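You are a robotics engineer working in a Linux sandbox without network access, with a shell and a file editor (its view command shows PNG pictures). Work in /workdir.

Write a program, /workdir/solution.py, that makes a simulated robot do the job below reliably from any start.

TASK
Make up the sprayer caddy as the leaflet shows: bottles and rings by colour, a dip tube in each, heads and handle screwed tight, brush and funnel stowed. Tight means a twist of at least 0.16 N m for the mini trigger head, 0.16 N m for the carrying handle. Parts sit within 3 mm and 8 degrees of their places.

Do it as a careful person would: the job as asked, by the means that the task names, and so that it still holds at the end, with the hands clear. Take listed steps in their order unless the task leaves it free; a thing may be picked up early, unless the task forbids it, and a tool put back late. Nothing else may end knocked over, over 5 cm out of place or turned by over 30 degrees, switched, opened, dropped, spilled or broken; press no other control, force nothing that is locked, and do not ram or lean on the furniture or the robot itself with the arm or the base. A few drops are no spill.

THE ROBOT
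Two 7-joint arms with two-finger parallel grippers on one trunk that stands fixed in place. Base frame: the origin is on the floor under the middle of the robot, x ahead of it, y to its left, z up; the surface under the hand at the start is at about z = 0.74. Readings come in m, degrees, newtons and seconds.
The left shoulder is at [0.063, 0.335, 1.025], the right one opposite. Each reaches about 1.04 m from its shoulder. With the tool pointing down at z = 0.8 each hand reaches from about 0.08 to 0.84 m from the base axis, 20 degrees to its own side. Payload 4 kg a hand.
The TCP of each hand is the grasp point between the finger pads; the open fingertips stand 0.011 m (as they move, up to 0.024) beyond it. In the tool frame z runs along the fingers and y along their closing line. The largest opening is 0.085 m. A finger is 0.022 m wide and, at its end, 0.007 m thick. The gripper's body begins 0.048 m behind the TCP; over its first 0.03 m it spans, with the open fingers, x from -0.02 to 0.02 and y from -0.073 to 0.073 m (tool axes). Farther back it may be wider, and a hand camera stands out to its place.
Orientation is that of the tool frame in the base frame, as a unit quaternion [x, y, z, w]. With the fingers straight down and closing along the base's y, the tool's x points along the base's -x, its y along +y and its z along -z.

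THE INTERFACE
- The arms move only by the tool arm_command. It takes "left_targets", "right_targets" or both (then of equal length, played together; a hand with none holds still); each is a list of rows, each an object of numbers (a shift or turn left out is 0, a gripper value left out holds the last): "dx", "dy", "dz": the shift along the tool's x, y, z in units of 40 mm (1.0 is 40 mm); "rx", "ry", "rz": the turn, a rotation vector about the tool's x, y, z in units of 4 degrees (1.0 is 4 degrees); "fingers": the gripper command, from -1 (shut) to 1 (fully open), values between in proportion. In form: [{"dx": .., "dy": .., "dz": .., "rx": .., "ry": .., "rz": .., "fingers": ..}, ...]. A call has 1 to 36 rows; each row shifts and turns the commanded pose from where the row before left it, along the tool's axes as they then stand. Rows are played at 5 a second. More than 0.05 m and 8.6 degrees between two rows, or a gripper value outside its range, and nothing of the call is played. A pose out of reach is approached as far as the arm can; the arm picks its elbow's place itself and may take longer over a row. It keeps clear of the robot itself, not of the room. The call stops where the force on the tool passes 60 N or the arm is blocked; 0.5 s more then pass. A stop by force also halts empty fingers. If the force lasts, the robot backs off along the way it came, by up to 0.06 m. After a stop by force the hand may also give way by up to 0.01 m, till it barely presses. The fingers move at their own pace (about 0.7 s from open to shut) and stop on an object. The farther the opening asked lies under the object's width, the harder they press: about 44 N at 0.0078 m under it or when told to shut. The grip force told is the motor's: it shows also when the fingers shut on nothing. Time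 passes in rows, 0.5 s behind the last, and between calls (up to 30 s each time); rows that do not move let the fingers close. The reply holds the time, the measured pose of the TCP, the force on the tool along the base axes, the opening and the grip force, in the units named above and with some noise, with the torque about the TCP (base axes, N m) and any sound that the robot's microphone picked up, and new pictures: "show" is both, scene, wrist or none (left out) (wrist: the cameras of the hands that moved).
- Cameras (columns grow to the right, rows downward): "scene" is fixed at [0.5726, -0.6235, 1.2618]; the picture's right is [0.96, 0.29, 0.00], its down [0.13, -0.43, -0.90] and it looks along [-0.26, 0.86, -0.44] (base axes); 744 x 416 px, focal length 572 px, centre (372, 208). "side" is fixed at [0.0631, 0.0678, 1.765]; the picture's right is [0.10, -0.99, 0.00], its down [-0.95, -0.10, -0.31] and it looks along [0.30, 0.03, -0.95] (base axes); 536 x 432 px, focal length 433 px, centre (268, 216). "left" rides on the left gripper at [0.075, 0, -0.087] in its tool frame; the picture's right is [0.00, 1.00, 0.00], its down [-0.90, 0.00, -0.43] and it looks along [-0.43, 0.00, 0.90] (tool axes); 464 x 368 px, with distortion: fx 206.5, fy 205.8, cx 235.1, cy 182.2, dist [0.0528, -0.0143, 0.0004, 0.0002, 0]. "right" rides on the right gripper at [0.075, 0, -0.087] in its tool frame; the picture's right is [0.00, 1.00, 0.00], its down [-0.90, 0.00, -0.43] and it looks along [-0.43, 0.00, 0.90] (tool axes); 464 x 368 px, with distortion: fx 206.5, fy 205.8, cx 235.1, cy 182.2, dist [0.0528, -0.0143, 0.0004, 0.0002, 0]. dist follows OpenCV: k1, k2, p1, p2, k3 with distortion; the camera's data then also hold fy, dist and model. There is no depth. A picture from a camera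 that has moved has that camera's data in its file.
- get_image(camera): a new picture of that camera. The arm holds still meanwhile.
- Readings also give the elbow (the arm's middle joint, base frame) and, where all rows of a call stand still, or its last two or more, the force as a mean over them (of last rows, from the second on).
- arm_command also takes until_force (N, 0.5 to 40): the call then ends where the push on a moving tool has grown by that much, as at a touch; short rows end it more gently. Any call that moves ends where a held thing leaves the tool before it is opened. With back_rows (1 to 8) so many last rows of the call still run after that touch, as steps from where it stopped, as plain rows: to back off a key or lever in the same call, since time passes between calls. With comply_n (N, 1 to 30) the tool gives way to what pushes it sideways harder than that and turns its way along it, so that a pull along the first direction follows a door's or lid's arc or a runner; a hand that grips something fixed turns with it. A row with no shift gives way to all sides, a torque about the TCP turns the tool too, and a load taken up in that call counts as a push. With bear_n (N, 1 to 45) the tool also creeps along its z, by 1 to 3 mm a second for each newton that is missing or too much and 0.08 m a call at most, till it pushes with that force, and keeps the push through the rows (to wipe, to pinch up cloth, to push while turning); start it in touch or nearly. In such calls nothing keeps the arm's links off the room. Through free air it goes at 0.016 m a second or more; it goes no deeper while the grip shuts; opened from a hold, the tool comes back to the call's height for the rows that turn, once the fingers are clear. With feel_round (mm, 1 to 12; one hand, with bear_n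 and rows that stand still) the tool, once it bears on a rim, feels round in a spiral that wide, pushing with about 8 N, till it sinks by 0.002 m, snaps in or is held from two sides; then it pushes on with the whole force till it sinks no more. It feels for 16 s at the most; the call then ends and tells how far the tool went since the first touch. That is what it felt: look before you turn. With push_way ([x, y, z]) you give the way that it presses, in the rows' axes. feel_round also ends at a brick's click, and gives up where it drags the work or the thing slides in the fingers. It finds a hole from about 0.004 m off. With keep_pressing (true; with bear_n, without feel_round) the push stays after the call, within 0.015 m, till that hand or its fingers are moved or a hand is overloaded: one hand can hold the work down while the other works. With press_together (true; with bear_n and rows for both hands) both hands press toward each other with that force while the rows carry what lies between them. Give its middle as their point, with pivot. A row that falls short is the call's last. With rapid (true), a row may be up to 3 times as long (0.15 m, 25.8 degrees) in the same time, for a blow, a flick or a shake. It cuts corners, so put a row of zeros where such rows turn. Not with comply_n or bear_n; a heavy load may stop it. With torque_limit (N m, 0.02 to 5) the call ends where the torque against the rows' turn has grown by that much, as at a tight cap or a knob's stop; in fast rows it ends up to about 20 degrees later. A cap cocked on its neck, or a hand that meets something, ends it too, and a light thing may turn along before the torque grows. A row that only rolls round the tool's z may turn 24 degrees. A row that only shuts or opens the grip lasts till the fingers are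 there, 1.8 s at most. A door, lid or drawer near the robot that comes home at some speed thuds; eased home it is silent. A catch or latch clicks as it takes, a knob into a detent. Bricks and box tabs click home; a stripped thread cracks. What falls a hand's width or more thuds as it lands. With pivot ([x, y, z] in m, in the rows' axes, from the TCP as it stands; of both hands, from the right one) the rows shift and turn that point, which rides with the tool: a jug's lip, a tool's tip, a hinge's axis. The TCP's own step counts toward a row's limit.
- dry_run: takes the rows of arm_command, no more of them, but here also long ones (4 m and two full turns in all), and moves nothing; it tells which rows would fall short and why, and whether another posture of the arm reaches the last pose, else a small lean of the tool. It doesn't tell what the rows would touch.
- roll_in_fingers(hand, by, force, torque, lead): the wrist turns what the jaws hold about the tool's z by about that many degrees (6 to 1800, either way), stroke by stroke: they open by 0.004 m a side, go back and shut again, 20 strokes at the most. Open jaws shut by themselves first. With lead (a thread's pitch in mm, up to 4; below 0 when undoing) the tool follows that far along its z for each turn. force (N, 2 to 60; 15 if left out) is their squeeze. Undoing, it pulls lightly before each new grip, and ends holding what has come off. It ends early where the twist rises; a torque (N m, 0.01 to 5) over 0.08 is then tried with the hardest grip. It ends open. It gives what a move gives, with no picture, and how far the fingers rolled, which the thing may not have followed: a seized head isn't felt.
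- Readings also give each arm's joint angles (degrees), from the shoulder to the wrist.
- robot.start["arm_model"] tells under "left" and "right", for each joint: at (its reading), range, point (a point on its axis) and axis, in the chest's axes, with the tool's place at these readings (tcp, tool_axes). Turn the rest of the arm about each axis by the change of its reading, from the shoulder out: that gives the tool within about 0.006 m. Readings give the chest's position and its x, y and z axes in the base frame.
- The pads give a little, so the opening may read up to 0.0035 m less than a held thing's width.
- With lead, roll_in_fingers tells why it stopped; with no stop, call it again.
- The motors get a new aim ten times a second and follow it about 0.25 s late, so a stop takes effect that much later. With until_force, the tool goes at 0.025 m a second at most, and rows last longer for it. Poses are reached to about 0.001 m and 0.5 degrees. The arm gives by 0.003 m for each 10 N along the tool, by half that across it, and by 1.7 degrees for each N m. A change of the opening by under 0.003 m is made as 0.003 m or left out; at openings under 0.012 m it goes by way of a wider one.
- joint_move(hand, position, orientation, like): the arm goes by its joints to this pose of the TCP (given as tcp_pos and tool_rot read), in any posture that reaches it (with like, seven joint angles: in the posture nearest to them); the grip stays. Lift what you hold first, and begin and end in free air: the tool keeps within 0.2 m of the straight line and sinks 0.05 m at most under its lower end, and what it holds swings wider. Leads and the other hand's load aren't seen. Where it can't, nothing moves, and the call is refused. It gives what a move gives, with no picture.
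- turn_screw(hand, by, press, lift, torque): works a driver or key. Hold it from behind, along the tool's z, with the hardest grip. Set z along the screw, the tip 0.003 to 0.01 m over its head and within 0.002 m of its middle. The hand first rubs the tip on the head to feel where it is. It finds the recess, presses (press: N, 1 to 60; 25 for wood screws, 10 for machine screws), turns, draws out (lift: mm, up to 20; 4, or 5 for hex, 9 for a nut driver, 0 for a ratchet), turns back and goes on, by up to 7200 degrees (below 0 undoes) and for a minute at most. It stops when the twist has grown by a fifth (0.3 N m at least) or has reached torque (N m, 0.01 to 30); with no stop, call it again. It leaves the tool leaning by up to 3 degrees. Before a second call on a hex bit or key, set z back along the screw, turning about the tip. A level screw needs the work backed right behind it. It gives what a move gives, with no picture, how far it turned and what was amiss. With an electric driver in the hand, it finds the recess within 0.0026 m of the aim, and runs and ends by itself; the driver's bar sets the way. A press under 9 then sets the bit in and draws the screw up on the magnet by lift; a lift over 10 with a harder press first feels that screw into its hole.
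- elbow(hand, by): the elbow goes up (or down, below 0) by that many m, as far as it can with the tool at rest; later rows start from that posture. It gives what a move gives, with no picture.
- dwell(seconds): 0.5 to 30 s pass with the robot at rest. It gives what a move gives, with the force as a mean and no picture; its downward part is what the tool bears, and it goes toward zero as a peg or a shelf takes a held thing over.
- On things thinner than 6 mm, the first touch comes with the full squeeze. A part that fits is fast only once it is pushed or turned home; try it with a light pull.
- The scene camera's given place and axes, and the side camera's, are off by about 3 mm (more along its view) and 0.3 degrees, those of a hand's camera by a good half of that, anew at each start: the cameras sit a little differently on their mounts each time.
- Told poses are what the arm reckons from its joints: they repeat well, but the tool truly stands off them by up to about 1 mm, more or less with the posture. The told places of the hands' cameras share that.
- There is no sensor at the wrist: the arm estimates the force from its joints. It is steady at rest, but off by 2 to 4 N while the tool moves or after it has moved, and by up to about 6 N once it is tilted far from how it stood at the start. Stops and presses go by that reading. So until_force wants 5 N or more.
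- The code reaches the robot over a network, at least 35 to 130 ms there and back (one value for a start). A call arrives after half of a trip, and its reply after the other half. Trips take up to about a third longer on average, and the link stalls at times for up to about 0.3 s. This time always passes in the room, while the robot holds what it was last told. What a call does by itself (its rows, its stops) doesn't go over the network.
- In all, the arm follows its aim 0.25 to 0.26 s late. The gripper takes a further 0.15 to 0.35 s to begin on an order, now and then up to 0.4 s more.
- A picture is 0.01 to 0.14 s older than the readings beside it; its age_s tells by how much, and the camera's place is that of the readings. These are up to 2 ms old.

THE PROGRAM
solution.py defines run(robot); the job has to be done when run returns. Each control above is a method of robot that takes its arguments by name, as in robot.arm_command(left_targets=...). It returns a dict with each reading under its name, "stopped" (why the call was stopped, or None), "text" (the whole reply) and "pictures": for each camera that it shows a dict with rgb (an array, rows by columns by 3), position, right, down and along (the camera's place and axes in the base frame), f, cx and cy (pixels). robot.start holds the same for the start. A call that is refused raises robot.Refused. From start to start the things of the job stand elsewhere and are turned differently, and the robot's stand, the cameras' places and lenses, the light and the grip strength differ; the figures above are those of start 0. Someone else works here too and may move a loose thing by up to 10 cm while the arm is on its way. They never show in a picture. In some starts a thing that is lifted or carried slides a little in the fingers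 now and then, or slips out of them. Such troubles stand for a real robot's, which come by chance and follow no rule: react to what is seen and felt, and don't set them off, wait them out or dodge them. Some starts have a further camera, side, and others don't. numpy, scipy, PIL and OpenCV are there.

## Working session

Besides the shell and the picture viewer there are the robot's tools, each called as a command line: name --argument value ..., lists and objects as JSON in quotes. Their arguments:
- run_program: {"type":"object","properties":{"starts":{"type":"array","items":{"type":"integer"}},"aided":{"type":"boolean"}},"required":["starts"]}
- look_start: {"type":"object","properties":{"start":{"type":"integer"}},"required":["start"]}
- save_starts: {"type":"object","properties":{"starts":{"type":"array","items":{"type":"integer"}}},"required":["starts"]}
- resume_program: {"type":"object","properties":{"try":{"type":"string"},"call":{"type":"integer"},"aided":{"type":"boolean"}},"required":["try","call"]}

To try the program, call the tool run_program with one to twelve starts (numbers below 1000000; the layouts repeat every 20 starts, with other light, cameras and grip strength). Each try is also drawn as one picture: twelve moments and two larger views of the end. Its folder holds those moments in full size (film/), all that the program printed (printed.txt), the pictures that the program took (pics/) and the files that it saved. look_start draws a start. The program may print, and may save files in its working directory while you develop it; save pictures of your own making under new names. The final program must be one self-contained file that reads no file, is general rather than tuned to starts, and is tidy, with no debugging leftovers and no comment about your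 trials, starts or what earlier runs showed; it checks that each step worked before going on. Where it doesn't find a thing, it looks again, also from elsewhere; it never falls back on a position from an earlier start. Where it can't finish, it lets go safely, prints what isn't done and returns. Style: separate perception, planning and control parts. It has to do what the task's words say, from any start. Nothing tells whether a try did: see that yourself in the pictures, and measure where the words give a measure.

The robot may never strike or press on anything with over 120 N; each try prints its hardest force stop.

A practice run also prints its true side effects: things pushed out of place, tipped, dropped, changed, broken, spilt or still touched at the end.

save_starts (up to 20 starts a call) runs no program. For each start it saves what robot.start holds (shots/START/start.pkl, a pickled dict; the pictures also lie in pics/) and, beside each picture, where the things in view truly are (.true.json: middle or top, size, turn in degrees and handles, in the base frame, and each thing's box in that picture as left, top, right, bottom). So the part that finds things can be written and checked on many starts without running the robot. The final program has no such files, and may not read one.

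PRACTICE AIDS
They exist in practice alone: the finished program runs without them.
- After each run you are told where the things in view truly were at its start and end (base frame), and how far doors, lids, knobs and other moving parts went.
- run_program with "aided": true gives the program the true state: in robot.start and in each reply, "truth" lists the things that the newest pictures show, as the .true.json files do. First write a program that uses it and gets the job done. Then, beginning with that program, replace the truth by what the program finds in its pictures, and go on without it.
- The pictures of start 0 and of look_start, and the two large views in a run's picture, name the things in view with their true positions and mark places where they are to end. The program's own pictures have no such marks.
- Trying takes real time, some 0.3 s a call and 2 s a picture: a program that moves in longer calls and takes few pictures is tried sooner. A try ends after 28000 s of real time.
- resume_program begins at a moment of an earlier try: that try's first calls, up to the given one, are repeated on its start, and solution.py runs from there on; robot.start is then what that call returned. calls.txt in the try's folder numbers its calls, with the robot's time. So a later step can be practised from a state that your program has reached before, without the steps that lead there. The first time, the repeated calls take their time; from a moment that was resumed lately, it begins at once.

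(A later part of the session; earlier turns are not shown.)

```bash
cd /workdir && cat src/c3_scene.py src/d_arm.py src/e1_space.py src/e2_grasps.py
```

```text
# ======================================================================================
# Perception: what is on the table, kept up to date
# ======================================================================================

ON_BOTTLE = ("ring", "tube", "head")
FIXED = ("unseen", "neighbours", "leaflet")
PERCHES = dict(tube=10 * MM, brush=8 * MM, funnel=8 * MM, head=11 * MM)      # heights in the rack or on a peg


def upright(T, height):
    return pose([*T[:2, 3], height], swing(T[:3, 2], Z) @ T[:3, :3])


def settle(thing):
    """Puts a thing back on what it rests on, so that errors of height and tilt do not add up from fit to fit."""
    floors = [TABLE + height for height in (0, PERCHES.get(thing.kind, 0)) if abs(thing.pose[2, 3] - TABLE - height) < 4 * MM]
    if floors and angle_between(thing.pose[:3, 2], Z) < 4 and thing.kind != "funnel":
        thing.pose = upright(thing.pose, floors[0])
    else:
        thing.pose = shifted(thing.pose, max(0, TABLE - carry(thing.pose, thing.shape.corners)[:, 2].min()) * Z)
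    return thing


class Scene:
    """The things that are known, and how far the caddy has been made up."""

    def __init__(self, wall):
        self.wall = wall
        self.things = [make("unseen", pose([0, 0, TABLE]))]
        self.last_seen = []     # things that are no longer where they were
        self.slots = [Slot(kind, pocket) for kind in FITS for pocket in (POCKETS if kind in ("bottle", *ON_BOTTLE) else [None])]

    def one(self, kind):
        return next((thing for thing in self.things if thing.kind == kind), None)

    def others(self, *things):
        return [thing for thing in self.things if thing not in things]

    def load(self, hand):
        return next((thing for thing in self.things if thing.hand == hand), None)

    @property
    def seated(self):
        return [slot.part for slot in self.slots if slot.part]

    @property
    def resting(self):
        return [thing for thing in self.things if not thing.hand]

    def loose(self, kind, colour=None):
        return [thing for thing in self.others(*self.seated) if (thing.kind, thing.colour) == (kind, colour)]

    def slot(self, kind, pocket):
        return next(slot for slot in self.slots if (slot.kind, slot.pocket) == (kind, pocket))

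    def area(self, centre=(0.5, 0.1), reach=1.0):
        """The corners of the part of the table that lies round a point."""
        return np.clip(np.array(centre)[:2] + [[-reach], [reach]], [0.21, -0.32], [0.92, self.wall])

    def seat(self, slot):
        """The pose of a part that has just been set into the slot."""
        height = slot.fit.height + FITS["bottle"].height * (slot.kind in ON_BOTTLE)
        return self.one("caddy").pose @ pose([*slot.spot, height])

    def reseat(self):
        """Lets the parts in the caddy follow it."""
        for slot in self.slots:
            if slot.part:
                slot.part.pose = self.seat(slot) @ pose(-slot.fit.thread * slot.done * Z, turn(Z, slot.spin))

    def put_in(self, slot, part, place):
        slot.part, part.hand = part, None
        slot.spin = heading((invert(self.seat(slot)) @ place)[:3, 0])
        if slot.kind == "bottle":
            slot.spin -= wrap(slot.spin, 90)
        self.reseat()

    def lose(self, thing):
        """Forgets a thing's place; what sat in it or on it goes with it."""
        followers = {"caddy": self.seated, "rack": [self.one("neighbours")]}.get(thing.kind, [])
        self.things = self.others(thing, *followers)
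        self.last_seen.append(thing)

    def add(self, thing):
        self.things.append(settle(thing))
        self.last_seen = [old for old in self.last_seen if old.name != thing.name]
        if thing.kind == "caddy":
            self.things += self.seated
            self.reseat()
        elif thing.kind == "rack":
            self.things.append(make("neighbours", thing.pose))

    def usual_places(self, kind):
        rack = self.one("rack")
        places = np.array([rack.pose @ pose(np.array(place) * MM) for place in RACK_PLACES.get(kind, []) if rack])
        return places[is_vacant(make(kind, np.eye(4)), places, self.things)] if len(places) else []

    def find(self, views, kind, colour=None, area=None, floors=(TABLE,)):
        """Searches the views for one more thing of a kind and adds it; tells whether there was one."""
        for place in self.usual_places(kind) if kind != "funnel" else ():
            sighting = examine(Evidence(views, self.things), make(kind, place), (3, 3, 0.7), 0.01)
            if sighting.credible:
                break
        else:
            floors = [floor + 4 * MM * (kind == "head") for floor in floors]
            sighting = search(views, self.things, kind, colour, self.area() if area is None else area, floors,
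                              self.usual_places(kind), count=2 if kind in ("leaflet", "rack", "board") else 1)
        found = sighting.credible or (kind == "leaflet" and sighting.support > 0.3)
        if found:
            self.add(sighting.thing)
        return found

    def recheck(self, thing, views):
        """Fits a resting thing anew. Tells whether it may still be there."""
        if thing.kind == "caddy":
            self.reseat()
        evidence = Evidence(views, self.others(thing))
        sighting = examine(evidence, thing.at(thing.pose), *freedom(thing))
        if sighting.in_sight and (sighting.support < 0.62 or thing.kind == "head"):
            sighting = polish(evidence, sighting, *freedom(thing), tries=2 * (sighting.support < 0.62))
        if sighting.credible:
            thing.pose = sighting.thing.pose
            settle(thing)
            self.reseat()
        return sighting.credible or not sighting.in_sight

    def review(self, views, focus, reach=0.05):
        """Fits the things round a point anew and glances at the others; those that have gone are lost and returned."""
        gone = []
        for thing in self.others(*self.seated):
            if thing.hand or thing.kind in FIXED:
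                continue
            if thing.shape.distance(carry(invert(thing.pose), [focus]))[0] > reach:
                if len(views) > 1 or thing.kind in ("tube", "brush") or not views[0].covers(*views[0].project(thing.centre), 10):
                    continue
                match, seen = Evidence(views, self.others(thing)).match(thing, thing.pose[None])
                if seen[0] < 0.4 or match[0] > -0.25:
                    continue
            if not self.recheck(thing, views):
                gone.append(thing)
        for thing in gone:
            self.lose(thing)
        return gone

    def measure_load(self, part, views, sure):
        """Fits a held part in its hand. Sure is how well (mm) its place there is known, unless it has slid."""
        evidence = Evidence(views, self.others(part))
        best = examine(evidence, part.at(part.pose, part.hand), (sure, 0.4, sure), (0.5 * sure, 2 * sure, 0.7 * sure), (2, 1.3, 0.9, 0.7))
        spread = (4, 0.5, 4), (1, 8, 2)
        slid = examine(evidence, part.at(part.pose, part.hand), *spread)
        if max(best.support, slid.support) < 0.62:
            starts = jitter(part, np.repeat([part.pose], 6, axis=0), (5, 0.5, 5), (1, 15, 3), np.random.default_rng(3))
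            for T in climb(evidence, part, starts, *spread)[:3]:
                slid = max(slid, examine(evidence, part.at(T, part.hand), *spread), key=lambda sighting: sighting.quality)
        if slid.quality > best.quality + 0.04:
            best = slid
        if best.credible:
            part.pose = best.thing.pose
        return best

    def measure_offered(self, part, views):
        """Fits a held part as the other hand's camera sees it, and returns that sighting."""
        evidence, spread = Evidence(views, self.others(part)), (3, min(6, np.degrees(0.004 / part.shape.radius)))
        sighting = examine(evidence, part.at(part.pose, part.hand), *spread, blurs=(4, 3, 2, 1.3, 0.9, 0.7))
        return polish(evidence, sighting, *spread, tries=2 + 5 * (sighting.support < 0.65))

    def aim(self, slot, views):
        """The slot's seat as the views show it. A bottle has play in its pocket, and so has the tube in the bottle."""
        self.reseat()
        seat = self.seat(slot)
        if slot.kind in ON_BOTTLE:
            stack = [other.part for other in self.slots if other.pocket == slot.pocket and other.part]
            unknowns = [Unknown(part, (1.0, 1.0, 0.7), (0.01, 0.01, 1.5)) for part in stack]
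            fit_edges(unknowns, views, self.things, blurs=(2, 1.3, 0.9, 0.7))
            shares = [dict(bottle=1.0, ring=0.5, tube=2.0)[part.kind] for part in stack]
            seat[:2, 3] = np.average([part.pose[:2, 3] for part in stack], axis=0, weights=shares)
            self.reseat()
        return seat

    def inspect(self, slot, views):
        """The sighting of the slot's part, and how far it is from where it belongs."""
        self.reseat()
        part = slot.part
        sighting = examine(Evidence(views, self.others(part)), part.at(part.pose), (1.5, 1.5, 3), (1, 1, 3))
        return sighting, gap(sighting.thing.pose, part.pose)
# ======================================================================================
# Planning: the arms
# ======================================================================================

class Arm:
    """Kinematics of one arm. Joint angles are in degrees; all methods take batches."""

    # Working range of the joints: elbow up and wrist unflipped, so that postures connect smoothly.
    LOW = np.array([-150.0, -40.0, -100.0, 14.0, -155.0, 14.0, -166.0])
    HIGH = np.array([150.0, 95.0, 100.0, 141.0, 155.0, 112.0, 166.0])
    GIRTH = 0.065       # radius of the links

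    def __init__(self, model, start):
        chest = pose(start["chest position"], np.array(start["chest axes"]).T)
        self.zero = np.array(model["at"])
        self.points = carry(chest, model["point"])
        self.axes = unit(np.array(model["axis"]) @ chest[:3, :3].T)
        self.tool = chest @ pose(model["tcp"], orthonormal(np.array(model["tool_axes"]).T))
        self.skews = np.array([np.cross(np.eye(3), axis) for axis in self.axes])
        self.shoulder = self.points[1]
        self.trunk = self.shoulder + np.outer([-0.2, -0.1, 0.0, 0.08], Z)     # balls that stay wherever the arm goes
        self.upper_arm = np.linalg.norm(self.points[3] - self.points[1])
        self.forearm = np.linalg.norm(self.points[5] - self.points[3])
        self.wrist_to_tcp = np.linalg.norm(self.tool[:3, 3] - self.points[5])

    def forward(self, q):
        """Tool poses, joint points and joint axes."""
        angles = np.radians(np.atleast_2d(q) - self.zero)
        n = len(angles)
        R, t = np.tile(np.eye(3), (n, 1, 1)), np.zeros((n, 3))
        points, axes = np.empty((n, 7, 3)), np.empty((n, 7, 3))
        sin, cos = np.sin(angles)[..., None, None], np.cos(angles)[..., None, None]
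        for j, skew in enumerate(self.skews):
            points[:, j], axes[:, j] = R @ self.points[j] + t, R @ self.axes[j]
            R = R @ (np.eye(3) + sin[:, j] * skew + (1 - cos[:, j]) * (skew @ skew))
            t = points[:, j] - R @ self.points[j]
        T = np.tile(np.eye(4), (n, 1, 1))
        T[:, :3, :3], T[:, :3, 3] = R @ self.tool[:3, :3], R @ self.tool[:3, 3] + t
        return T, points, axes

    def _linearise(self, q, goals):
        T, points, axes = self.forward(q)
        spin = Rotation.from_matrix(goals[:, :3, :3] @ T[:, :3, :3].transpose(0, 2, 1)).as_rotvec()
        error = np.hstack([goals[:, :3, 3] - T[:, :3, 3], 0.3 * spin])
        J = np.concatenate([np.cross(axes, T[:, None, :3, 3] - points), 0.3 * axes], axis=2)
        inverse = J @ np.linalg.inv(J.transpose(0, 2, 1) @ J + 1e-4 * np.eye(6))
        return error, J, inverse

    def _first_guess(self, goals):
        wrist = goals[:, :3, 3] - self.wrist_to_tcp * goals[:, :3, 2] - self.shoulder
        a, b = self.upper_arm, self.forearm
        span = np.clip(np.linalg.norm(wrist, axis=1), 0.2, 0.995 * (a + b))
        q = np.zeros((len(goals), 7))
        q[:, 0] = np.sign(self.axes[0, 2]) * np.degrees(np.arctan2(wrist[:, 1], wrist[:, 0]))
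        q[:, 1] = angle_between(wrist, Z) - np.degrees(np.arccos((a * a + span ** 2 - b * b) / (2 * a * span)))
        q[:, 3] = 180 - np.degrees(np.arccos((a * a + b * b - span ** 2) / (2 * a * b)))
        q[:, 5] = 60
        for joint, column in ((4, 2), (5, 2), (6, 0)):
            T, _, axes = self.forward(q)
            axis, have, want = axes[:, joint], T[:, :3, column], goals[:, :3, column]
            along = np.sum(have * axis, 1) * np.sum(want * axis, 1)
            q[:, joint] += np.degrees(np.arctan2(np.sum(np.cross(have, want) * axis, 1),
                                                 np.sum(have * want, 1) - along))
        return q

    def solve(self, goals):
        """A relaxed posture for each goal and its margin to the working range (negative: out of reach)."""
        goals = np.asarray(goals).reshape(-1, 4, 4)
        q = self._first_guess(goals)
        for step in range(16):
            error, J, inverse = self._linearise(q, goals)
            relax = np.zeros_like(q)
            if step < 13:
                relax[:, 2] = -0.15 * q[:, 2]
                relax += 1.2 * (np.maximum(self.LOW + 20 - q, 0) - np.maximum(q - self.HIGH + 20, 0))
                relax[:, 6] = 0
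                relax = np.radians(np.clip(relax, -20, 20))
            wanted = error - np.einsum("nji,nj->ni", J, relax)
            q = q + np.clip(np.degrees(relax + np.einsum("nji,ni->nj", inverse, wanted)), -25, 25)
        q = wrap(q)
        missed = np.linalg.norm(self._linearise(q, goals)[0], axis=1) > 1 * MM
        return q, np.where(missed, -99.0, self.margin(q))

    def follow(self, q, path):
        """The postures that least joint motion gives along a path of tool poses; None if it falls short."""
        postures, q = [], np.array([q], float)
        for goal in path:
            for _ in range(3):
                error, _, inverse = self._linearise(q, goal[None])
                q = q + np.degrees(inverse[0] @ error[0])
            if np.linalg.norm(error) > 4 * MM:
                return None
            postures.append(q[0])
        return np.array(postures)

    def margin(self, q):
        return np.minimum(q - self.LOW, self.HIGH - q).min(axis=-1)

    def balls(self, q):
        """Centres of the balls that stand for the upper arm and the forearm."""
        joints = self.forward(q)[1][:, [1, 3, 5]]
        shares = np.linspace(0.2, 1, 5)[:, None]
        return (joints[:, :-1, None] * (1 - shares) + joints[:, 1:, None] * shares).reshape(len(joints), -1, 3)
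# ======================================================================================
# Planning: free space and routes through it
# ======================================================================================

HANDS = ("left", "right")
OTHER = dict(left="right", right="left")
FAR = 0.02              # more room than this makes no difference
FACING = turn(Z, 180) @ DOWN     # fingers down, with the last joint in the middle of its range
PARKED = {hand: pose([0.56, y, 1.42], turn(Y, -50) @ FACING) for hand, y in dict(left=0.345, right=-0.345).items()}
OPEN_AIR = TABLE + 0.125         # nothing loose stands higher than this, apart from the caddy's own parts


def whole_hand(opening):
    return hand_shape(round(opening, 3))


def advanced(T, distance):
    """The tool pose moved along its own fingers."""
    return shifted(T, distance * T[:3, 2])


def line(A, B, step=0.045, degrees=7.5):
    """Poses from just after A up to B, no farther apart than the given steps."""
    count = int(max(1, np.ceil(gap(A, B) / step), np.ceil(turn_between(A, B) / degrees)))
    return [blend(A, B, (k + 1) / count) for k in range(count)]


def sideways(A, B):
    """How far a hand's outer parts swing between two poses, not counting straight up and down."""
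    return np.linalg.norm(A[:2, 3] - B[:2, 3]) + 0.1 * np.radians(turn_between(A, B)) + 0.1 * abs(A[2, 3] - B[2, 3])


def separation(shape, T, things, limit=FAR):
    """How near a shape comes to the things; negative where it enters one."""
    if things:
        back = invert(T)
        distances = shape.distance(carry(back, [thing.centre for thing in things]))
        for distance, thing in zip(distances, things):
            if distance < thing.shape.radius + limit and limit > -2 * MM:
                relative = back @ thing.pose
                limit = shape.nearest(carry(relative, thing.shape.probes), limit)
                limit = thing.shape.nearest(carry(invert(relative), shape.probes), limit)
    return limit


@dataclass
class Posture:
    """How an arm stands, and what its hand holds."""
    joints: np.ndarray
    tool: np.ndarray
    opening: float
    load: Thing = None

    def bodies(self):
        """The hand and its load as things in the base frame."""
        hand = Thing("gripper", whole_hand(self.opening), self.tool)
        return [hand] + ([self.load.at(self.tool @ self.load.pose)] if self.load else [])

    def lowest(self, tool):
        """The height of the lowest point of hand and load at a tool pose."""
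        bodies = replace(self, tool=tool).bodies()
        return min(carry(body.pose, body.shape.corners)[:, 2].min() for body in bodies)


class Space:
    """The room as one arm meets it: table, wall, the robot's stand, things and the other arm."""

    STAND = 0.13        # the hands stay ahead of this x

    def __init__(self, arm, things, wall, other_balls):
        self.arm, self.things, self.wall, self.balls = arm, list(things), wall, other_balls

    def bounds(self, shape, poses):
        """For each pose, the room to the table, the wall and the stand."""
        corners = shape.corners @ poses[..., :3, :3].swapaxes(-1, -2) + poses[..., None, :3, 3]
        low, high = [self.STAND, -np.inf, TABLE - 1.5 * MM], [np.inf, self.wall - 4 * MM, np.inf]
        return np.minimum(corners - low, high - corners).min(axis=(-1, -2))

    def room(self, shape, T, also=()):
        to_arm = shape.distance(carry(invert(T), self.balls)).min() - Arm.GIRTH
        return separation(shape, T, self.things + list(also), min(FAR, self.bounds(shape, T), to_arm))

    def elbow_room(self, q):
        """For each posture, how near the arm's links come to anything."""
        balls = self.arm.balls(q)
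        room = np.minimum(self.wall - balls[..., 1], balls[..., 2] - TABLE)
        room = np.minimum(room, np.linalg.norm(balls[:, :, None] - self.balls, axis=3).min(axis=2) - Arm.GIRTH)
        for thing in self.things:
            near = np.linalg.norm(balls - thing.centre, axis=2) < thing.shape.radius + Arm.GIRTH + FAR
            room[near] = np.minimum(room[near], thing.shape.distance(carry(invert(thing.pose), balls[near])))
        return room.min(axis=1) - Arm.GIRTH

    def carrying(self, T, opening, load):
        """The room round a hand and its load."""
        room = self.room(whole_hand(opening), T)
        return min(room, self.room(load.shape, T @ load.pose)) if load else room


@dataclass
class Leg:
    """A stretch of a route: tool poses to be passed in rows or, with joints, one move by the joints."""
    poses: list
    joints: np.ndarray = None


class Router:
    """Finds a way for a hand, with what it holds, from where it is to a goal."""

    MARGIN = 0.015

    def __init__(self, space, start, goal):
        self.space, self.arm, self.start, self.goal = space, space.arm, start, goal
        self.relaxed = self.arm.solve(goal)[0][0]
        self.ends = [(T, self._room(T)) for T in (start.tool, goal)]
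        self.least_elbow_room = min(0.012, space.elbow_room([start.joints, self.relaxed]).min() - 2 * MM)
        self.least_margin = min(0, self.arm.margin(start.joints) - 1)

    def _room(self, T):
        return self.space.carrying(T, self.start.opening, self.start.load)

    def _clear(self, poses, postures):
        if (postures is None or self.arm.margin(postures).min() < self.least_margin
                or self.space.elbow_room(postures).min() < self.least_elbow_room):
            return False
        for T in poses[::2] + poses[1::2]:
            needed = min([self.MARGIN] + [0.7 * room - 1.5 * MM + 0.15 * sideways(T, end) for end, room in self.ends])
            if self._room(T) < needed:
                return False
        return True

    def _by_rows(self, q, A, B):
        poses = line(A, B, 0.015, 6)
        postures = self.arm.follow(q, poses)
        return (Leg(line(A, B)), postures[-1]) if self._clear(poses, postures) else None

    def _by_joints(self, q, A, B):
        (end,), (margin,) = self.arm.solve(B)
        postures = np.linspace(q, end, 3 + int(max(np.abs(end - q).max() / 5, gap(A, B) / 0.02)))[1:]
        poses = list(self.arm.forward(postures)[0])
        sinks = min(T[2, 3] for T in poses) < min(A[2, 3], B[2, 3]) - 0.04
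        if margin < 0 or sinks or not self._clear(poses, postures):
            return None
        return Leg(poses[:-1] + [B], end), end

    def _through(self, waypoints):
        """Straight up, across and straight down; the crossing goes by the joints where rows would twist the arm."""
        legs, q, stops = [], self.start.joints, [self.start.tool, *waypoints, self.goal]
        for k, (A, B) in enumerate(zip(stops, stops[1:])):
            crossing = 0 < k < len(stops) - 2
            if gap(A, B) < 1e-6 and turn_between(A, B) < 1e-3 and not crossing:
                continue
            found = self._by_rows(q, A, B)
            if crossing and (found is None or np.abs(found[1] - self.arm.solve(B)[0][0]).max() > 22):
                found = self._by_joints(q, A, B) if min(self._room(A), self._room(B)) >= self.MARGIN else None
            if found is None:
                return None
            legs.append(found[0])
            q = found[1]
        return legs

    def _raised(self, T, height):
        """The pose lifted until hand and load are above the height, and drawn in if that is out of reach."""
        rise = max(0.0, height - self.start.lowest(T))
        inward = unit(([0.42, self.arm.shoulder[1] / 2, 0] - T[:3, 3]) * [1, 1, 0])
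        options = np.array([shifted(T, rise * Z + pull * inward) for pull in (0, 0.03, 0.06, 0.1, 0.15)])
        good = (self.arm.solve(options)[1] > 2) & (self.space.bounds(whole_hand(self.start.opening), options) > self.MARGIN)
        return options[np.argmax(good)]

    def find(self):
        """The legs of a route, or None."""
        A, B = self.start.tool, self.goal
        for height in (0.0, 0.87, 0.91, 0.95, 1.0):
            legs = self._through([self._raised(A, height), self._raised(B, height)] if height else [A, B])
            if legs:
                return legs
        random = np.random.default_rng(0)
        for _ in range(24):
            height = random.uniform(0.88, 1.02)
            ends = self._raised(A, height), self._raised(B, height)
            share = random.uniform(0, 1)
            halfway = self.arm.forward((1 - share) * self.start.joints + share * self.relaxed)[0][0]
            place = [0.42, self.arm.shoulder[1] / 2, 1.08] + random.uniform(-1, 1, 3) * [0.08, 0.12, 0.06]
            legs = self._through([ends[0], pose(place, halfway[:3, :3]), ends[1]])
            if legs:
                return legs
        return None
# ======================================================================================
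# Planning: grasps
# ======================================================================================

@dataclass(eq=False)
class Grasp:
    tool: np.ndarray    # the tool's pose in the part's frame
    width: float
    cost: float
    final: bool         # whether the part can be fitted with it


def pinches(width, edge, tilts, sides=(0,), end=1, overlap=6.0, offset=0.0, cost=0.0, final=False):
    """Grasps across a part's z axis, given in millimetres.

    The fingers come from the top (end 1) or the bottom (end -1), lean by the tilt, and reach as far as the edge.
    Coming from the side, they pass the axis by the overlap. The offset moves them along their closing line.
    """
    grasps = []
    for tilt, side, flip in itertools.product(tilts, sides, (1, -1)):
        radial, closing = turn(Z, side).T[:2]
        sin, cos = np.sin(np.radians(tilt)), np.cos(np.radians(tilt))
        approach, across = sin * radial - end * cos * Z, cos * radial + end * sin * Z
        corner = np.interp(tilt, [0, 15, 45, 70, 90], [-11, -5, 0, overlap / 2, overlap]) * radial + edge * Z
        tcp = (corner + 11 * across + offset * closing) * MM - fingertip(width * MM) * approach
        axes = np.array([np.cross(flip * closing, approach), flip * closing, approach]).T
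        grasps.append(Grasp(pose(tcp, axes), width * MM, cost + (tilt / 100 if final else 0), final))
    return grasps


def clamps(width, middle, closing, overlap=4.0, cost=0.0):
    """Grasps from both sides (y) of a part, closing along its x or z through a point, given in millimetres."""
    grasps = []
    for side, lean, flip in itertools.product((1, -1), (0, 20, -20, 40, -40), (1, -1)):
        approach = turn(closing, lean) @ (side * Y)
        tcp = (np.array(middle) + overlap * approach) * MM - fingertip(width * MM) * approach
        axes = np.array([np.cross(flip * closing, approach), flip * closing, approach]).T
        grasps.append(Grasp(pose(tcp, axes), width * MM, cost + abs(lean) / 200, False))
    return grasps


def shows_end(shape, grasp):
    """How much the hand's own camera sees of the end of the part that goes in first."""
    end = shape.corners[shape.corners[:, 2] < shape.low[2] + 4 * MM]
    in_tool = carry(invert(grasp.tool), end)
    in_camera = carry(invert(CAMERA), in_tool)
    seen = np.abs(in_camera[:, 1]) < 0.8 * in_camera[:, 2]
    seen &= ~hand_shape(round(grasp.width, 3), False).hides(CAMERA[:3, 3], in_tool)
    return (seen & ~shape.hides(carry(grasp.tool, CAMERA[:3, 3]), end)).mean()


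@lru_cache(maxsize=None)
def grasps_of(kind):
    around = range(0, 360, 30)
    if kind == "bottle":
        grasps = (pinches(42, 48, (0, 15, 30, 45), final=True)
                  + pinches(19.4, 84, (0, 15, 30), sides=(0, 30, 60), cost=0.6, final=True)
                  + pinches(42, 8, (70, 90), overlap=10, cost=0.2) + pinches(42, 30, (70, 90), overlap=10, end=-1, cost=0.2))
    elif kind == "ring":
        grasps = pinches(33, 1.8, (0, 10, 20, 30, 45), final=True)
    elif kind == "tube":
        grasps = (pinches(12, 87.5, (0, 12, 24, 36), final=True) + pinches(12, 87.5, (60, 90), overlap=4, cost=0.3)
                  + pinches(12.4, 78, (60, 90), end=-1, overlap=4, cost=0.3) + pinches(4.2, 25, (90,), overlap=2, cost=0.5))
    elif kind == "brush":
        grasps = (pinches(14.7, 80, (0, 15, 30, 45, 60), final=True) + pinches(14.7, 88, (30, 45, 60), cost=0.3, final=True)
                  + pinches(11.8, 10, (70, 90), overlap=4, cost=0.2) + pinches(11.8, 45, (45, 70), end=-1, overlap=4, cost=0.2))
    elif kind == "funnel":
        grasps = (pinches(44, 55, (0, 20, 40, 60), final=True) + pinches(4.6, 56, (0,), offset=19.7, cost=0.3, final=True)
                  + pinches(44, 55, (90,), overlap=8, cost=0.2) + pinches(8.6, 26, (45, 70, 90), end=-1, overlap=4, cost=0.3)
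                  + pinches(44, 68, (45, 70), end=-1, cost=0.4))
    elif kind == "handle":
        grasps = pinches(16.2, 131, (0,), final=True) + pinches(16.2, 131, (25, 45), sides=(0, 180), cost=0.3)
        for edge in (40, 65, 90):
            grasps += pinches(14, edge, (50, 70, 90), around, cost=abs(edge - 65) / 200)
            grasps += pinches(14, edge + 22, (50, 70), around, end=-1, cost=abs(edge - 65) / 200)
    else:
        grasps = (pinches(18.4, 29, (0,), final=True)
                  + pinches(18.4, 29, (25, 45, 70, 90), sides=(0, 180), overlap=10, cost=0.4)
                  + pinches(27, 8, (45, 70, 90), range(0, 360, 15), end=-1, overlap=7, cost=0.25)
                  + pinches(27, 14, (0, 25, 45, 70, 90), range(0, 360, 15), end=-1, overlap=7)
                  + pinches(27, 11, (70, 90), range(0, 360, 15), end=-1, overlap=3, cost=0.35)
                  + pinches(27, 1, (45, 70), around, overlap=7, cost=0.3)
                  + clamps(45.8, (2, 0, 22.9), Z, cost=0.3) + clamps(49.5, (9.8, 0, 38), X, cost=0.5))
    shape = shape_of(kind, "red")
    part = [Thing(kind, shape, np.eye(4))]
    grasps = [grasp for grasp in grasps if grasp.width < 5 * MM and kind == "funnel"
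              or separation(whole_hand(grasp.width + 0.008), grasp.tool, part) > 1 * MM]
    shown = {grasp: shows_end(shape, grasp) for grasp in grasps if grasp.final}
    for grasp, share in shown.items():
        grasp.cost += 0.7 * ramp(share / max(shown.values()), 0.65, 0.1)
    return grasps


def spins(turns, count=24):
    """The turns about the z axis that a symmetry allows."""
    count = turns or count
    return np.array([pose(rotation=turn(Z, 360 * k / count)) for k in range(count)])
```

```bash
cd /workdir && cat src/e3_plan.py src/f1_body.py src/f2_moves.py
```

```text
# ======================================================================================
# Planning: bringing a part from where it is to where it belongs
# ======================================================================================

BACK_OFF = 0.045        # how far from a grasp the open hand stands before it goes in
HOVER = 0.006           # how far over its slot's mouth a part is lined up
TIGHTENING = dict(left=1, right=-1)     # the way the last joint goes while it tightens a thread
MEETING_POINTS = np.array([[0.46, 0.03, 1.01], [0.52, 0.0, 1.03], [0.44, -0.04, 1.04]])


@dataclass(eq=False)
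class Stop:
    """A hand at a resting part, to take it or to leave it there."""
    hand: str
    grasp: Grasp
    place: np.ndarray           # the part's pose
    cost: float
    opening: float = None       # of the hand while it comes or goes empty
    rise: float = None          # the part moves straight up or down by this much
    way: np.ndarray = None      # and above that, by this vector from or to the open
    in_slot: bool = False

    @property
    def tool(self):
        return self.place @ self.grasp.tool

    @property
    def backed_off(self):
        return advanced(self.tool, -BACK_OFF)

    @property
    def lifted(self):
        return shifted(self.tool, self.rise * Z)

    @property
    def clear(self):
        return shifted(self.lifted, self.way)


@dataclass(eq=False)
class Meeting:
    """One hand passing a part to the other."""
    taker: str
    grasp: Grasp                # the taker's
    place: np.ndarray           # the part's pose
    cost: float


@dataclass
class Plan:
    """How a whole way to the slot begins: the grip, and where the part goes from there."""
    cost: float = np.inf
    start: Stop = None
    step: object = None         # a Stop or a Meeting


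def cheapest(options, default=None):
    return min(options, key=lambda option: option.cost, default=default)


@lru_cache(maxsize=4096)
def side_by_side(kind, held, grasp):
    """The ways in which a second hand can take its grasp while the first has the part, with their costs."""
    found = []
    giver, taker = (whole_hand(g.width + 0.014) for g in (held, grasp))
    for spin in spins(KINDS[kind].turns, 12):
        tool = spin @ grasp.tool
        room = FAR if angle_between(tool[:3, 2], held.tool[:3, 2]) > 60 else 0
        for giver_back, taker_back in ((0, 0), (0, 0.02), (0.02, 0), (0, BACK_OFF), (BACK_OFF, 0)):
            other = Thing("gripper", giver, advanced(held.tool, -giver_back))
            room = separation(taker, advanced(tool, -taker_back), [other], room)
        if room > 4 * MM:
            found.append((0.5 * ramp(room, 0.012, 0.004), Grasp(tool, grasp.width, grasp.cost, grasp.final)))
    return sorted(found, key=lambda entry: entry[0])


class Planner:
    """Chooses hands and grasps for one part: straight to its slot, by a handover, or by setting it down on the way."""

    HANDOVER_COST, SET_DOWN_COST = 1.2, 1.8

    def __init__(self, arms, things, wall, joints, part, least_room=1.5 * MM):
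        self.arms, self.wall, self.joints, self.part, self.least_room = arms, wall, joints, part, least_room
        self.things = [thing for thing in things if thing is not part and not thing.hand]
        self.nodes = list(itertools.product(HANDS, grasps_of(part.kind)))
        self.spaces = {hand: Space(arms[hand], self.things, wall, arms[OTHER[hand]].trunk) for hand in HANDS}
        self.meetings = {}

    def complete(self, stop, rise, ways):
        """Checks the stop for room and works out how the hand comes and goes; False if there is too little."""
        space, grasp, tool = self.spaces[stop.hand], stop.grasp, stop.tool
        rooms = []
        for play in (0.007, 0.004):
            shape = whole_hand(grasp.width + 2 * play)
            room = space.room(shape, tool)
            if room > self.least_room:
                room = min([room] + [space.room(shape, advanced(tool, -BACK_OFF * k / 3)) for k in (1, 2, 3)])
            rooms.append((min(room, 3 * MM) + play / 4, room, grasp.width + 2 * play))
            if room > 3 * MM:
                break
        _, room, stop.opening = max(rooms)
        if room < self.least_room:
            return False
        stop.rise = rise
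        room = min([room] + [space.room(whole_hand(grasp.width), T) for T in line(tool, stop.lifted, 0.015)])
        load = self.part.at(invert(grasp.tool))
        for stop.way in ways if room > self.least_room else ():
            way_room = min(min(space.room(whole_hand(grasp.width), T), separation(load.shape, T @ load.pose, self.things))
                           for T in line(stop.lifted, stop.clear, 0.01))
            if way_room > self.least_room and space.arm.solve(stop.clear)[1][0] > 1:
                stop.cost += 0.6 * ramp(min(room, way_room), 5 * MM, 0) + 0.15 * (stop.opening < grasp.width + 0.01)
                return True
        return False

    def stops(self, nodes, places, rise, ways=(0.02 * Z,), preference=None):
        """For each (hand, grasp) that can work at one of the places, its best stop."""
        found = {}
        for hand in HANDS:
            arm, space = self.arms[hand], self.spaces[hand]
            options = [Stop(hand, grasp, place, grasp.cost) for owner, grasp in nodes if owner == hand for place in places]
            options = [stop for stop in options if stop.tool[2, 2] < 0.1
                       and space.bounds(whole_hand(stop.grasp.width + 0.008), stop.tool) > self.least_room]
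            if not options:
                continue
            tools = np.array([[stop.tool, stop.backed_off, shifted(stop.tool, (rise + 0.02) * Z)] for stop in options])
            q, margins = arm.solve(tools)
            elbow_room = space.elbow_room(q).reshape(-1, 3).min(axis=1)
            q, margins = q.reshape(-1, 3, 7), margins.reshape(-1, 3).min(axis=1)
            good = (margins > 1) & (elbow_room > 0.012) & (np.ptp(q, axis=1).max(axis=1) < 60)
            costs = 0.4 * ramp(margins, 14, 0) + 0.2 * (1 + tools[:, 0, 2, 2]) + 0.3 * ramp(elbow_room, 0.035, 0.012)
            costs += 0.4 * ramp(np.abs(tools[:, 0, 1, 3] - arm.shoulder[1]), 0.45, 0.7)
            costs += preference(hand, q[:, 0], tools[:, 0]) if preference else np.abs(q[:, 0, 6] - self.joints[hand][6]) / 1200
            for k in np.flatnonzero(good)[np.argsort(costs[good])]:
                stop, node = options[k], (hand, options[k].grasp)
                stop.cost += costs[k]
                rivals = found.get(node, [])
                if len(rivals) < 3 and all(stop.cost < rival.cost - 0.1 for rival in rivals) and self.complete(stop, rise, ways):
                    found[node] = rivals + [stop]
        return {node: cheapest(stops) for node, stops in found.items()}

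    def picks(self, nodes, place):
        """The stops at which the part can be taken from a place and lifted free of what it rests in."""
        heights = np.arange(0.012, 0.13, 0.004)
        free = (h for h in heights if separation(self.part.shape, shifted(place, h * Z), self.things) > 4 * MM)
        return self.stops(nodes, place @ spins(KINDS[self.part.kind].turns), next(free, heights[-1]) + 4 * MM)

    def fittings(self, slot, seat, nodes):
        """The stops at which the part can go into its slot."""
        ways = [0.02 * Z]
        if slot.fit.slide:
            ways = [0.07 * Z, 0.07 * seat[:3, 1] * np.sign(slot.spot[1]) + 0.01 * Z]
        elif slot.kind == "handle":
            sides = sorted((sign * axis for axis in seat[:3, :2].T for sign in (1, -1)), key=lambda side: side @ [1, 0.5, 0])
            ways = [0.1 * Z] + [0.12 * side + 0.01 * Z for side in sides[:2]]

        def room_to_tighten(hand, q, _):
            return 0.3 * np.abs(q[:, 6] + 130 * TIGHTENING[hand]) / 300

        ends = self.stops([node for node in nodes if node[1].final],
                          shifted(seat, slot.fit.slide * Z) @ spins(4 if slot.kind == "bottle" else 0),
                          slot.fit.depth - slot.fit.slide + HOVER, ways, room_to_tighten if slot.fit.thread else None)
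        for stop in ends.values():
            stop.in_slot = True
        return ends

    def meeting(self, giver, held, grasp):
        """Where in the air the other hand can take the part over with the grasp; None if nowhere."""
        taker, best = OTHER[giver], None
        for tightness, turned_grasp in side_by_side(self.part.kind, held, grasp)[:4]:
            grasps = {giver: held, taker: turned_grasp}
            across = unit(grasps["right"].tool[:3, 2] - grasps["left"].tool[:3, 2])
            middle = (held.tool[:3, 3] + turned_grasp.tool[:3, 3]) / 2
            turns = [turn(Z, yaw) @ turn(X, lean) @ turn(Y, roll) @ swing(across, Y)
                     for yaw in (0, -25, 25) for lean in (0, -20, 20) for roll in range(0, 360, 20)]
            places = np.array([pose(point - R @ middle, R) for R in turns for point in MEETING_POINTS
                               if max(R[2] @ g.tool[:3, 2] for g in grasps.values()) < 0.1]).reshape(-1, 4, 4)
            if not len(places):
                continue
            costs, postures = np.full(len(places), tightness), {}
            for hand, g in grasps.items():
                postures[hand], margins = self.arms[hand].solve(places @ g.tool)
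                costs += 0.3 * ramp(margins, 30, 8) + 0.15 * (1 + (places @ g.tool)[:, 2, 2]) + 99 * (margins < 8)
                costs += np.abs(postures[hand][:, 6] - self.joints[hand][6]) / 2000
            for k in np.argsort(costs)[:12]:
                if costs[k] < (best.cost if best else 9) and self.can_meet(places[k], grasps, {h: postures[h][k] for h in HANDS}):
                    best = Meeting(taker, turned_grasp, places[k], costs[k])
                    break
        return best

    def can_meet(self, place, grasps, postures):
        for hand, other in OTHER.items():
            arm, tool = self.arms[hand], place @ grasps[hand].tool
            space = Space(arm, self.things, self.wall, self.arms[other].balls(postures[other])[0])
            tools = [tool, advanced(tool, -BACK_OFF - 0.02)]
            q, margins = arm.solve(tools)
            if (margins.min() < 4 or space.elbow_room(q).min() < FAR
                    or min(space.room(whole_hand(grasps[hand].width + 0.014), T) for T in tools) < FAR):
                return False
        return separation(self.part.shape, place, self.things) >= FAR

    def connect(self, starts, ends):
        """The cheapest way from a start to an end, both given by (hand, grasp), with one handover at most."""
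        best = cheapest((Plan(starts[node].cost + ends[node].cost, starts[node], ends[node])
                         for node in starts if node in ends), Plan())
        pairs = [(start.cost + end.cost + self.HANDOVER_COST, start, end)
                 for start, end in itertools.product(starts.values(), ends.values()) if start.hand != end.hand]
        for cost, start, end in sorted(pairs, key=lambda pair: pair[0])[:80]:
            if cost < best.cost - 0.3:
                key = start.hand, start.grasp, end.grasp
                if key not in self.meetings:
                    self.meetings[key] = self.meeting(*key)
                if self.meetings[key] and cost + self.meetings[key].cost < best.cost:
                    best = Plan(cost + self.meetings[key].cost, start, self.meetings[key])
        return best

    def from_rest(self, place, ends):
        """The picks at a place, and the best plan that begins with one of them."""
        starts = self.picks(list(ends), place)
        if cheapest((Plan(starts[node].cost + ends[node].cost) for node in starts), Plan()).cost > self.HANDOVER_COST + 0.3:
            starts |= self.picks([node for node in self.nodes if node not in ends], place)
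        return starts, self.connect(starts, ends)

    def free_spots(self, count):
        """Points on the table with much room round them, the roomiest first."""
        spots = box(np.arange(0.37, 0.66, 0.015), np.arange(-0.1, self.wall - 0.08, 0.015), [TABLE])
        room = np.minimum(0.1, self.wall - 0.04 - spots[:, 1])
        for thing, height in itertools.product(self.things, (0.01, 0.1)):
            room = np.minimum(room, thing.shape.distance(carry(invert(thing.pose), spots + height * Z)))
        room -= 0.05 * np.linalg.norm(spots[:, :2] - [0.45, 0.15], axis=1)
        chosen = []
        for spot in spots[np.argsort(-room)]:
            if len(chosen) < count and all(np.linalg.norm(spot - other) > 0.07 for other in chosen):
                chosen.append(spot)
        return chosen

    def set_downs(self, nodes):
        """Stops at which the part can be left on the table, grouped by spot and by the way it rests there."""
        kind, shape = KINDS[self.part.kind], self.part.shape
        for spot, up in itertools.product(self.free_spots(3), kind.ups[:kind.steady]):
            places = []
            for yaw, spin in itertools.product(range(0, 360, 30), spins(1 if up[2] > 0.99 else kind.turns, 2)):
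                R = turn(Z, yaw) @ swing(up, Z) @ spin[:3, :3]
                places.append(pose(spot - [*(R @ shape.centre)[:2], (shape.corners @ R[2]).min()], R))
            places = [place for place in places if separation(shape, place, self.things) > 0.015]
            yield self.stops(nodes, places, 0.015)

    def detour(self, starts, ends):
        """The cheapest plan that sets the part down and takes it up anew."""
        best = Plan()
        nodes = sorted(starts, key=lambda node: starts[node].cost)[:12]
        for stops in self.set_downs(nodes):
            first = cheapest((Plan(starts[node].cost + stop.cost + self.SET_DOWN_COST, starts[node], stop)
                              for node, stop in stops.items()), Plan())
            if first.cost < best.cost - 0.6:
                first.cost += self.from_rest(first.step.place, ends)[1].cost
                best = cheapest([best, first])
        return best

    def plan(self, slot, seat, held=None, detours=True):
        """The plan for a resting part, or for one that is held with a grasp."""
        if held:
            node = self.part.hand, held
            starts = {node: Stop(*node, None, 0.0)}
            best = self.connect(starts, self.fittings(slot, seat, [node]))
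            if best.cost < held.cost + self.HANDOVER_COST:
                return best
            ends = self.fittings(slot, seat, self.nodes)
            best = cheapest([best, self.connect(starts, ends)])
        else:
            ends = self.fittings(slot, seat, self.nodes)
            starts, best = self.from_rest(self.part.pose, ends)
        if detours and ends and best.cost > self.HANDOVER_COST + self.SET_DOWN_COST + 0.5:
            best = cheapest([best, self.detour(starts, ends)])
        return best
# ======================================================================================
# Control: the robot's calls
# ======================================================================================

class Trouble(Exception):
    """A step did not go as planned."""


class Body:
    """The robot's arms, grippers and cameras, with their latest readings."""

    ROW = dict(dx=0.04, dy=0.04, dz=0.04, rx=4.0, ry=4.0, rz=4.0)     # the units of a row

    def __init__(self, robot):
        self.robot, self.readings = robot, robot.start
        self.arms = {hand: Arm(robot.start["arm_model"][hand], robot.start) for hand in HANDS}
        self.mounts = {hand: np.eye(4) for hand in HANDS}
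        self.table_colours = {}

    def tool(self, hand):
        return pose(self.readings[f"{hand}_tcp_pos"], Rotation.from_quat(self.readings[f"{hand}_tool_rot"]).as_matrix())

    def joints(self, hand):
        return np.array(self.readings[f"{hand}_joint angles"])

    def opening(self, hand):
        return min(self.readings[f"{hand}_opening"], WIDEST)

    def twist(self, hand):
        """The torque that works against a tightening turn."""
        return self.readings[f"{hand}_torque"][2]

    def holds(self, hand):
        return self.readings[f"{hand}_grasp_force"] > 6 and self.opening(hand) > 0.7 * MM

    def command(self, hand, rows, **options):
        """Plays rows of any number; False if something stopped them."""
        for first in range(0, len(rows), 36):
            self.readings = self.robot.arm_command(**{f"{hand}_targets": rows[first:first + 36]}, **options)
            if self.readings["stopped"]:
                return False
        return True

    def play(self, hand, poses, still=0, **options):
        """Moves the tool through poses, one row each, and then waits for some rows."""
        rows = []
        for A, B in zip([self.tool(hand), *poses], poses):
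            step = invert(A) @ B
            amounts = [*step[:3, 3], *np.degrees(rotation_vector(step[:3, :3]))]
            rows.append({name: float(amount / size) for (name, size), amount in zip(self.ROW.items(), amounts)})
        return self.command(hand, rows + [dict(dx=0.0)] * still, **options)

    def move(self, hand, *stops, step=0.045, **options):
        """Moves the tool in straight lines through the stops."""
        poses = [T for A, B in zip([self.tool(hand), *stops], stops) for T in line(A, B, step)]
        return self.play(hand, poses, **options)

    def move_joints(self, hand, leg):
        goal = leg.poses[-1]
        try:
            self.readings = self.robot.joint_move(hand=hand, position=goal[:3, 3].tolist(), like=leg.joints.tolist(),
                                                  orientation=Rotation.from_matrix(goal[:3, :3]).as_quat().tolist())
        except self.robot.Refused:
            return self.move(hand, *leg.poses)
        return not self.readings["stopped"]

    def grip(self, hand, opening):
        self.command(hand, [dict(fingers=float(np.clip(2 * opening / WIDEST - 1, -1, 1)))])

    def rest(self, hand):
        self.command(hand, [dict(dx=0.0)] * 2)

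    def view(self, camera, picture):
        view = View(picture, self.mounts.get(camera, np.eye(4)), camera if camera in HANDS else None,
                    {hand: self.tool(hand) for hand in HANDS}, {hand: self.opening(hand) for hand in HANDS},
                    self.table_colours.get(camera))
        self.table_colours[camera] = view.table_colour
        return view

    def look(self, camera):
        return self.view(camera, self.robot.get_image(camera=camera)["pictures"][camera])

    def calibrate(self, hand, views):
        """Corrects the hand camera's place, also in the views that are given."""
        error = mount_error(views)
        self.mounts[hand] = self.mounts[hand] @ error
        return error
# ======================================================================================
# Control: getting about and looking round
# ======================================================================================

GUARD = 12.0        # the push, in newtons, at which a move among the things gives up
PITCHED = turn(Y, -25) @ FACING         # the hand's camera looks straight down


class Pilot:
    """Moves the hands along planned routes and takes the pictures that the scene needs."""

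    def __init__(self, body, scene):
        self.body, self.scene = body, scene

    def posture(self, hand):
        return Posture(self.body.joints(hand), self.body.tool(hand), self.body.opening(hand), self.scene.load(hand))

    def space(self, hand):
        arm, other = self.body.arms[OTHER[hand]], self.posture(OTHER[hand])
        return Space(self.body.arms[hand], self.scene.resting + other.bodies(), self.scene.wall,
                     np.vstack([arm.balls(other.joints)[0], arm.trunk]))

    def check_load(self, hand):
        part = self.scene.load(hand)
        if part and not self.body.holds(hand):
            raise Trouble(f"the {part.name} slipped out of the {hand} hand")

    def creep(self, hand, *stops, still=0):
        """A straight move that gives up at a touch."""
        arrived = self.body.move(hand, *stops, step=0.01, still=still, until_force=GUARD)
        self.check_load(hand)
        if not arrived:
            raise Trouble(f"the {hand} hand met something on its way")

    def route(self, hand, goal):
        return Router(self.space(hand), self.posture(hand), goal).find()

    def follow(self, hand, legs):
        posture = self.posture(hand)
        for leg in legs:
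            start, end = self.body.tool(hand), leg.poses[-1]
            if leg.joints is not None:
                arrived = self.body.move_joints(hand, leg)
            elif posture.lowest(end) < min(OPEN_AIR, posture.lowest(start) + 0.02):
                arrived = self.creep(hand, end) is None
            else:
                arrived = self.body.move(hand, end, step=0.03 if posture.lowest(start) < OPEN_AIR else 0.045)
            self.check_load(hand)
            if not arrived or gap(self.body.tool(hand), end) > 0.01:
                raise Trouble(f"the {hand} hand was held up on its way")

    def travel(self, hand, goal):
        legs = self.route(hand, goal)
        if legs is None:
            raise Trouble(f"no free route for the {hand} hand")
        self.follow(hand, legs)

    def park(self, hand):
        if gap(self.body.tool(hand), PARKED[hand]) > 0.01:
            self.travel(hand, PARKED[hand])

    def look(self, hand):
        self.body.rest(hand)
        self.check_load(hand)
        return self.body.look(hand)

    def look_from(self, hand, tools):
        """A view from the first of the tool poses that the hand can get to; None if there is none."""
        space, posture = self.space(hand), self.posture(hand)
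        q, margins = self.body.arms[hand].solve(tools)
        for T, usable in zip(tools, (margins > 2) & (space.elbow_room(q) > 0.012)):
            if usable and space.carrying(T, posture.opening, posture.load) > Router.MARGIN:
                legs = self.route(hand, T)
                if legs is not None:
                    self.follow(hand, legs)
                    return self.look(hand)
        return None

    def overlook(self, hand, tool, point):
        """Views (one or none) from straight above a point, with the hand turned as it will be for its work there."""
        aside = (point - carry(tool, CAMERA[:3, 3])) * [1, 1, 0]
        rise = max(0.02, OPEN_AIR + 0.005 - self.posture(hand).lowest(tool))
        view = self.look_from(hand, [shifted(tool, share * aside + (rise + more) * Z)
                                     for share in (1, 0.6, 0) for more in (0, 0.03, 0.06)])
        return [view] if view else []

    def scan(self, hand, stations):
        """Views from those of the stations (x, y, z, rotation) that the hand can get to, or near to."""
        views = []
        for *place, rotation in stations:
            inward = unit([0.45 - place[0], self.body.arms[hand].shoulder[1] / 2 - place[1], 0])
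            views.append(self.look_from(hand, [pose(place + pull * inward + rise * Z, rotation)
                                               for pull in (0, 0.04, 0.08) for rise in (0, 0.03, 0.06)]))
        return [view for view in views if view]

    def scan_table(self):
        """Views of the whole table from both hands, which also calibrate their cameras."""
        left = min(0.33, self.scene.wall - 0.1)
        stations = dict(left=[(0.375, left, 1.02, FACING), (0.49, left, 1.0, PITCHED), (0.49, 0.18, 1.0, PITCHED), (0.375, 0.18, 1.02, FACING)],
                        right=[(0.375, -0.22, 1.02, FACING), (0.51, -0.22, 1.0, PITCHED), (0.51, -0.02, 1.0, PITCHED), (0.375, -0.02, 1.02, FACING)])
        views = []
        for hand in HANDS:
            self.park(OTHER[hand])
            if not self.scene.load(hand):
                self.body.grip(hand, WIDEST)
            views += self.scan(hand, stations[hand])
        return views

    def scan_round(self, point, height=0.95):
        """Views of the table round a point from the nearer hand, or the one that is empty."""
        hand = min(HANDS, key=lambda hand: abs(self.body.arms[hand].shoulder[1] - point[1]) + 0.3 * bool(self.scene.load(hand)))
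        self.park(OTHER[hand])
        if not self.scene.load(hand):
            self.body.grip(hand, WIDEST)
        x, y = np.clip(point[:2], [0.3, -0.25], [0.62, self.scene.wall - 0.12])
        return self.scan(hand, [(x + dx, y + dy, height, FACING) for dx, dy in ((-0.07, -0.06), (0.03, 0.0), (-0.07, 0.06))])
```

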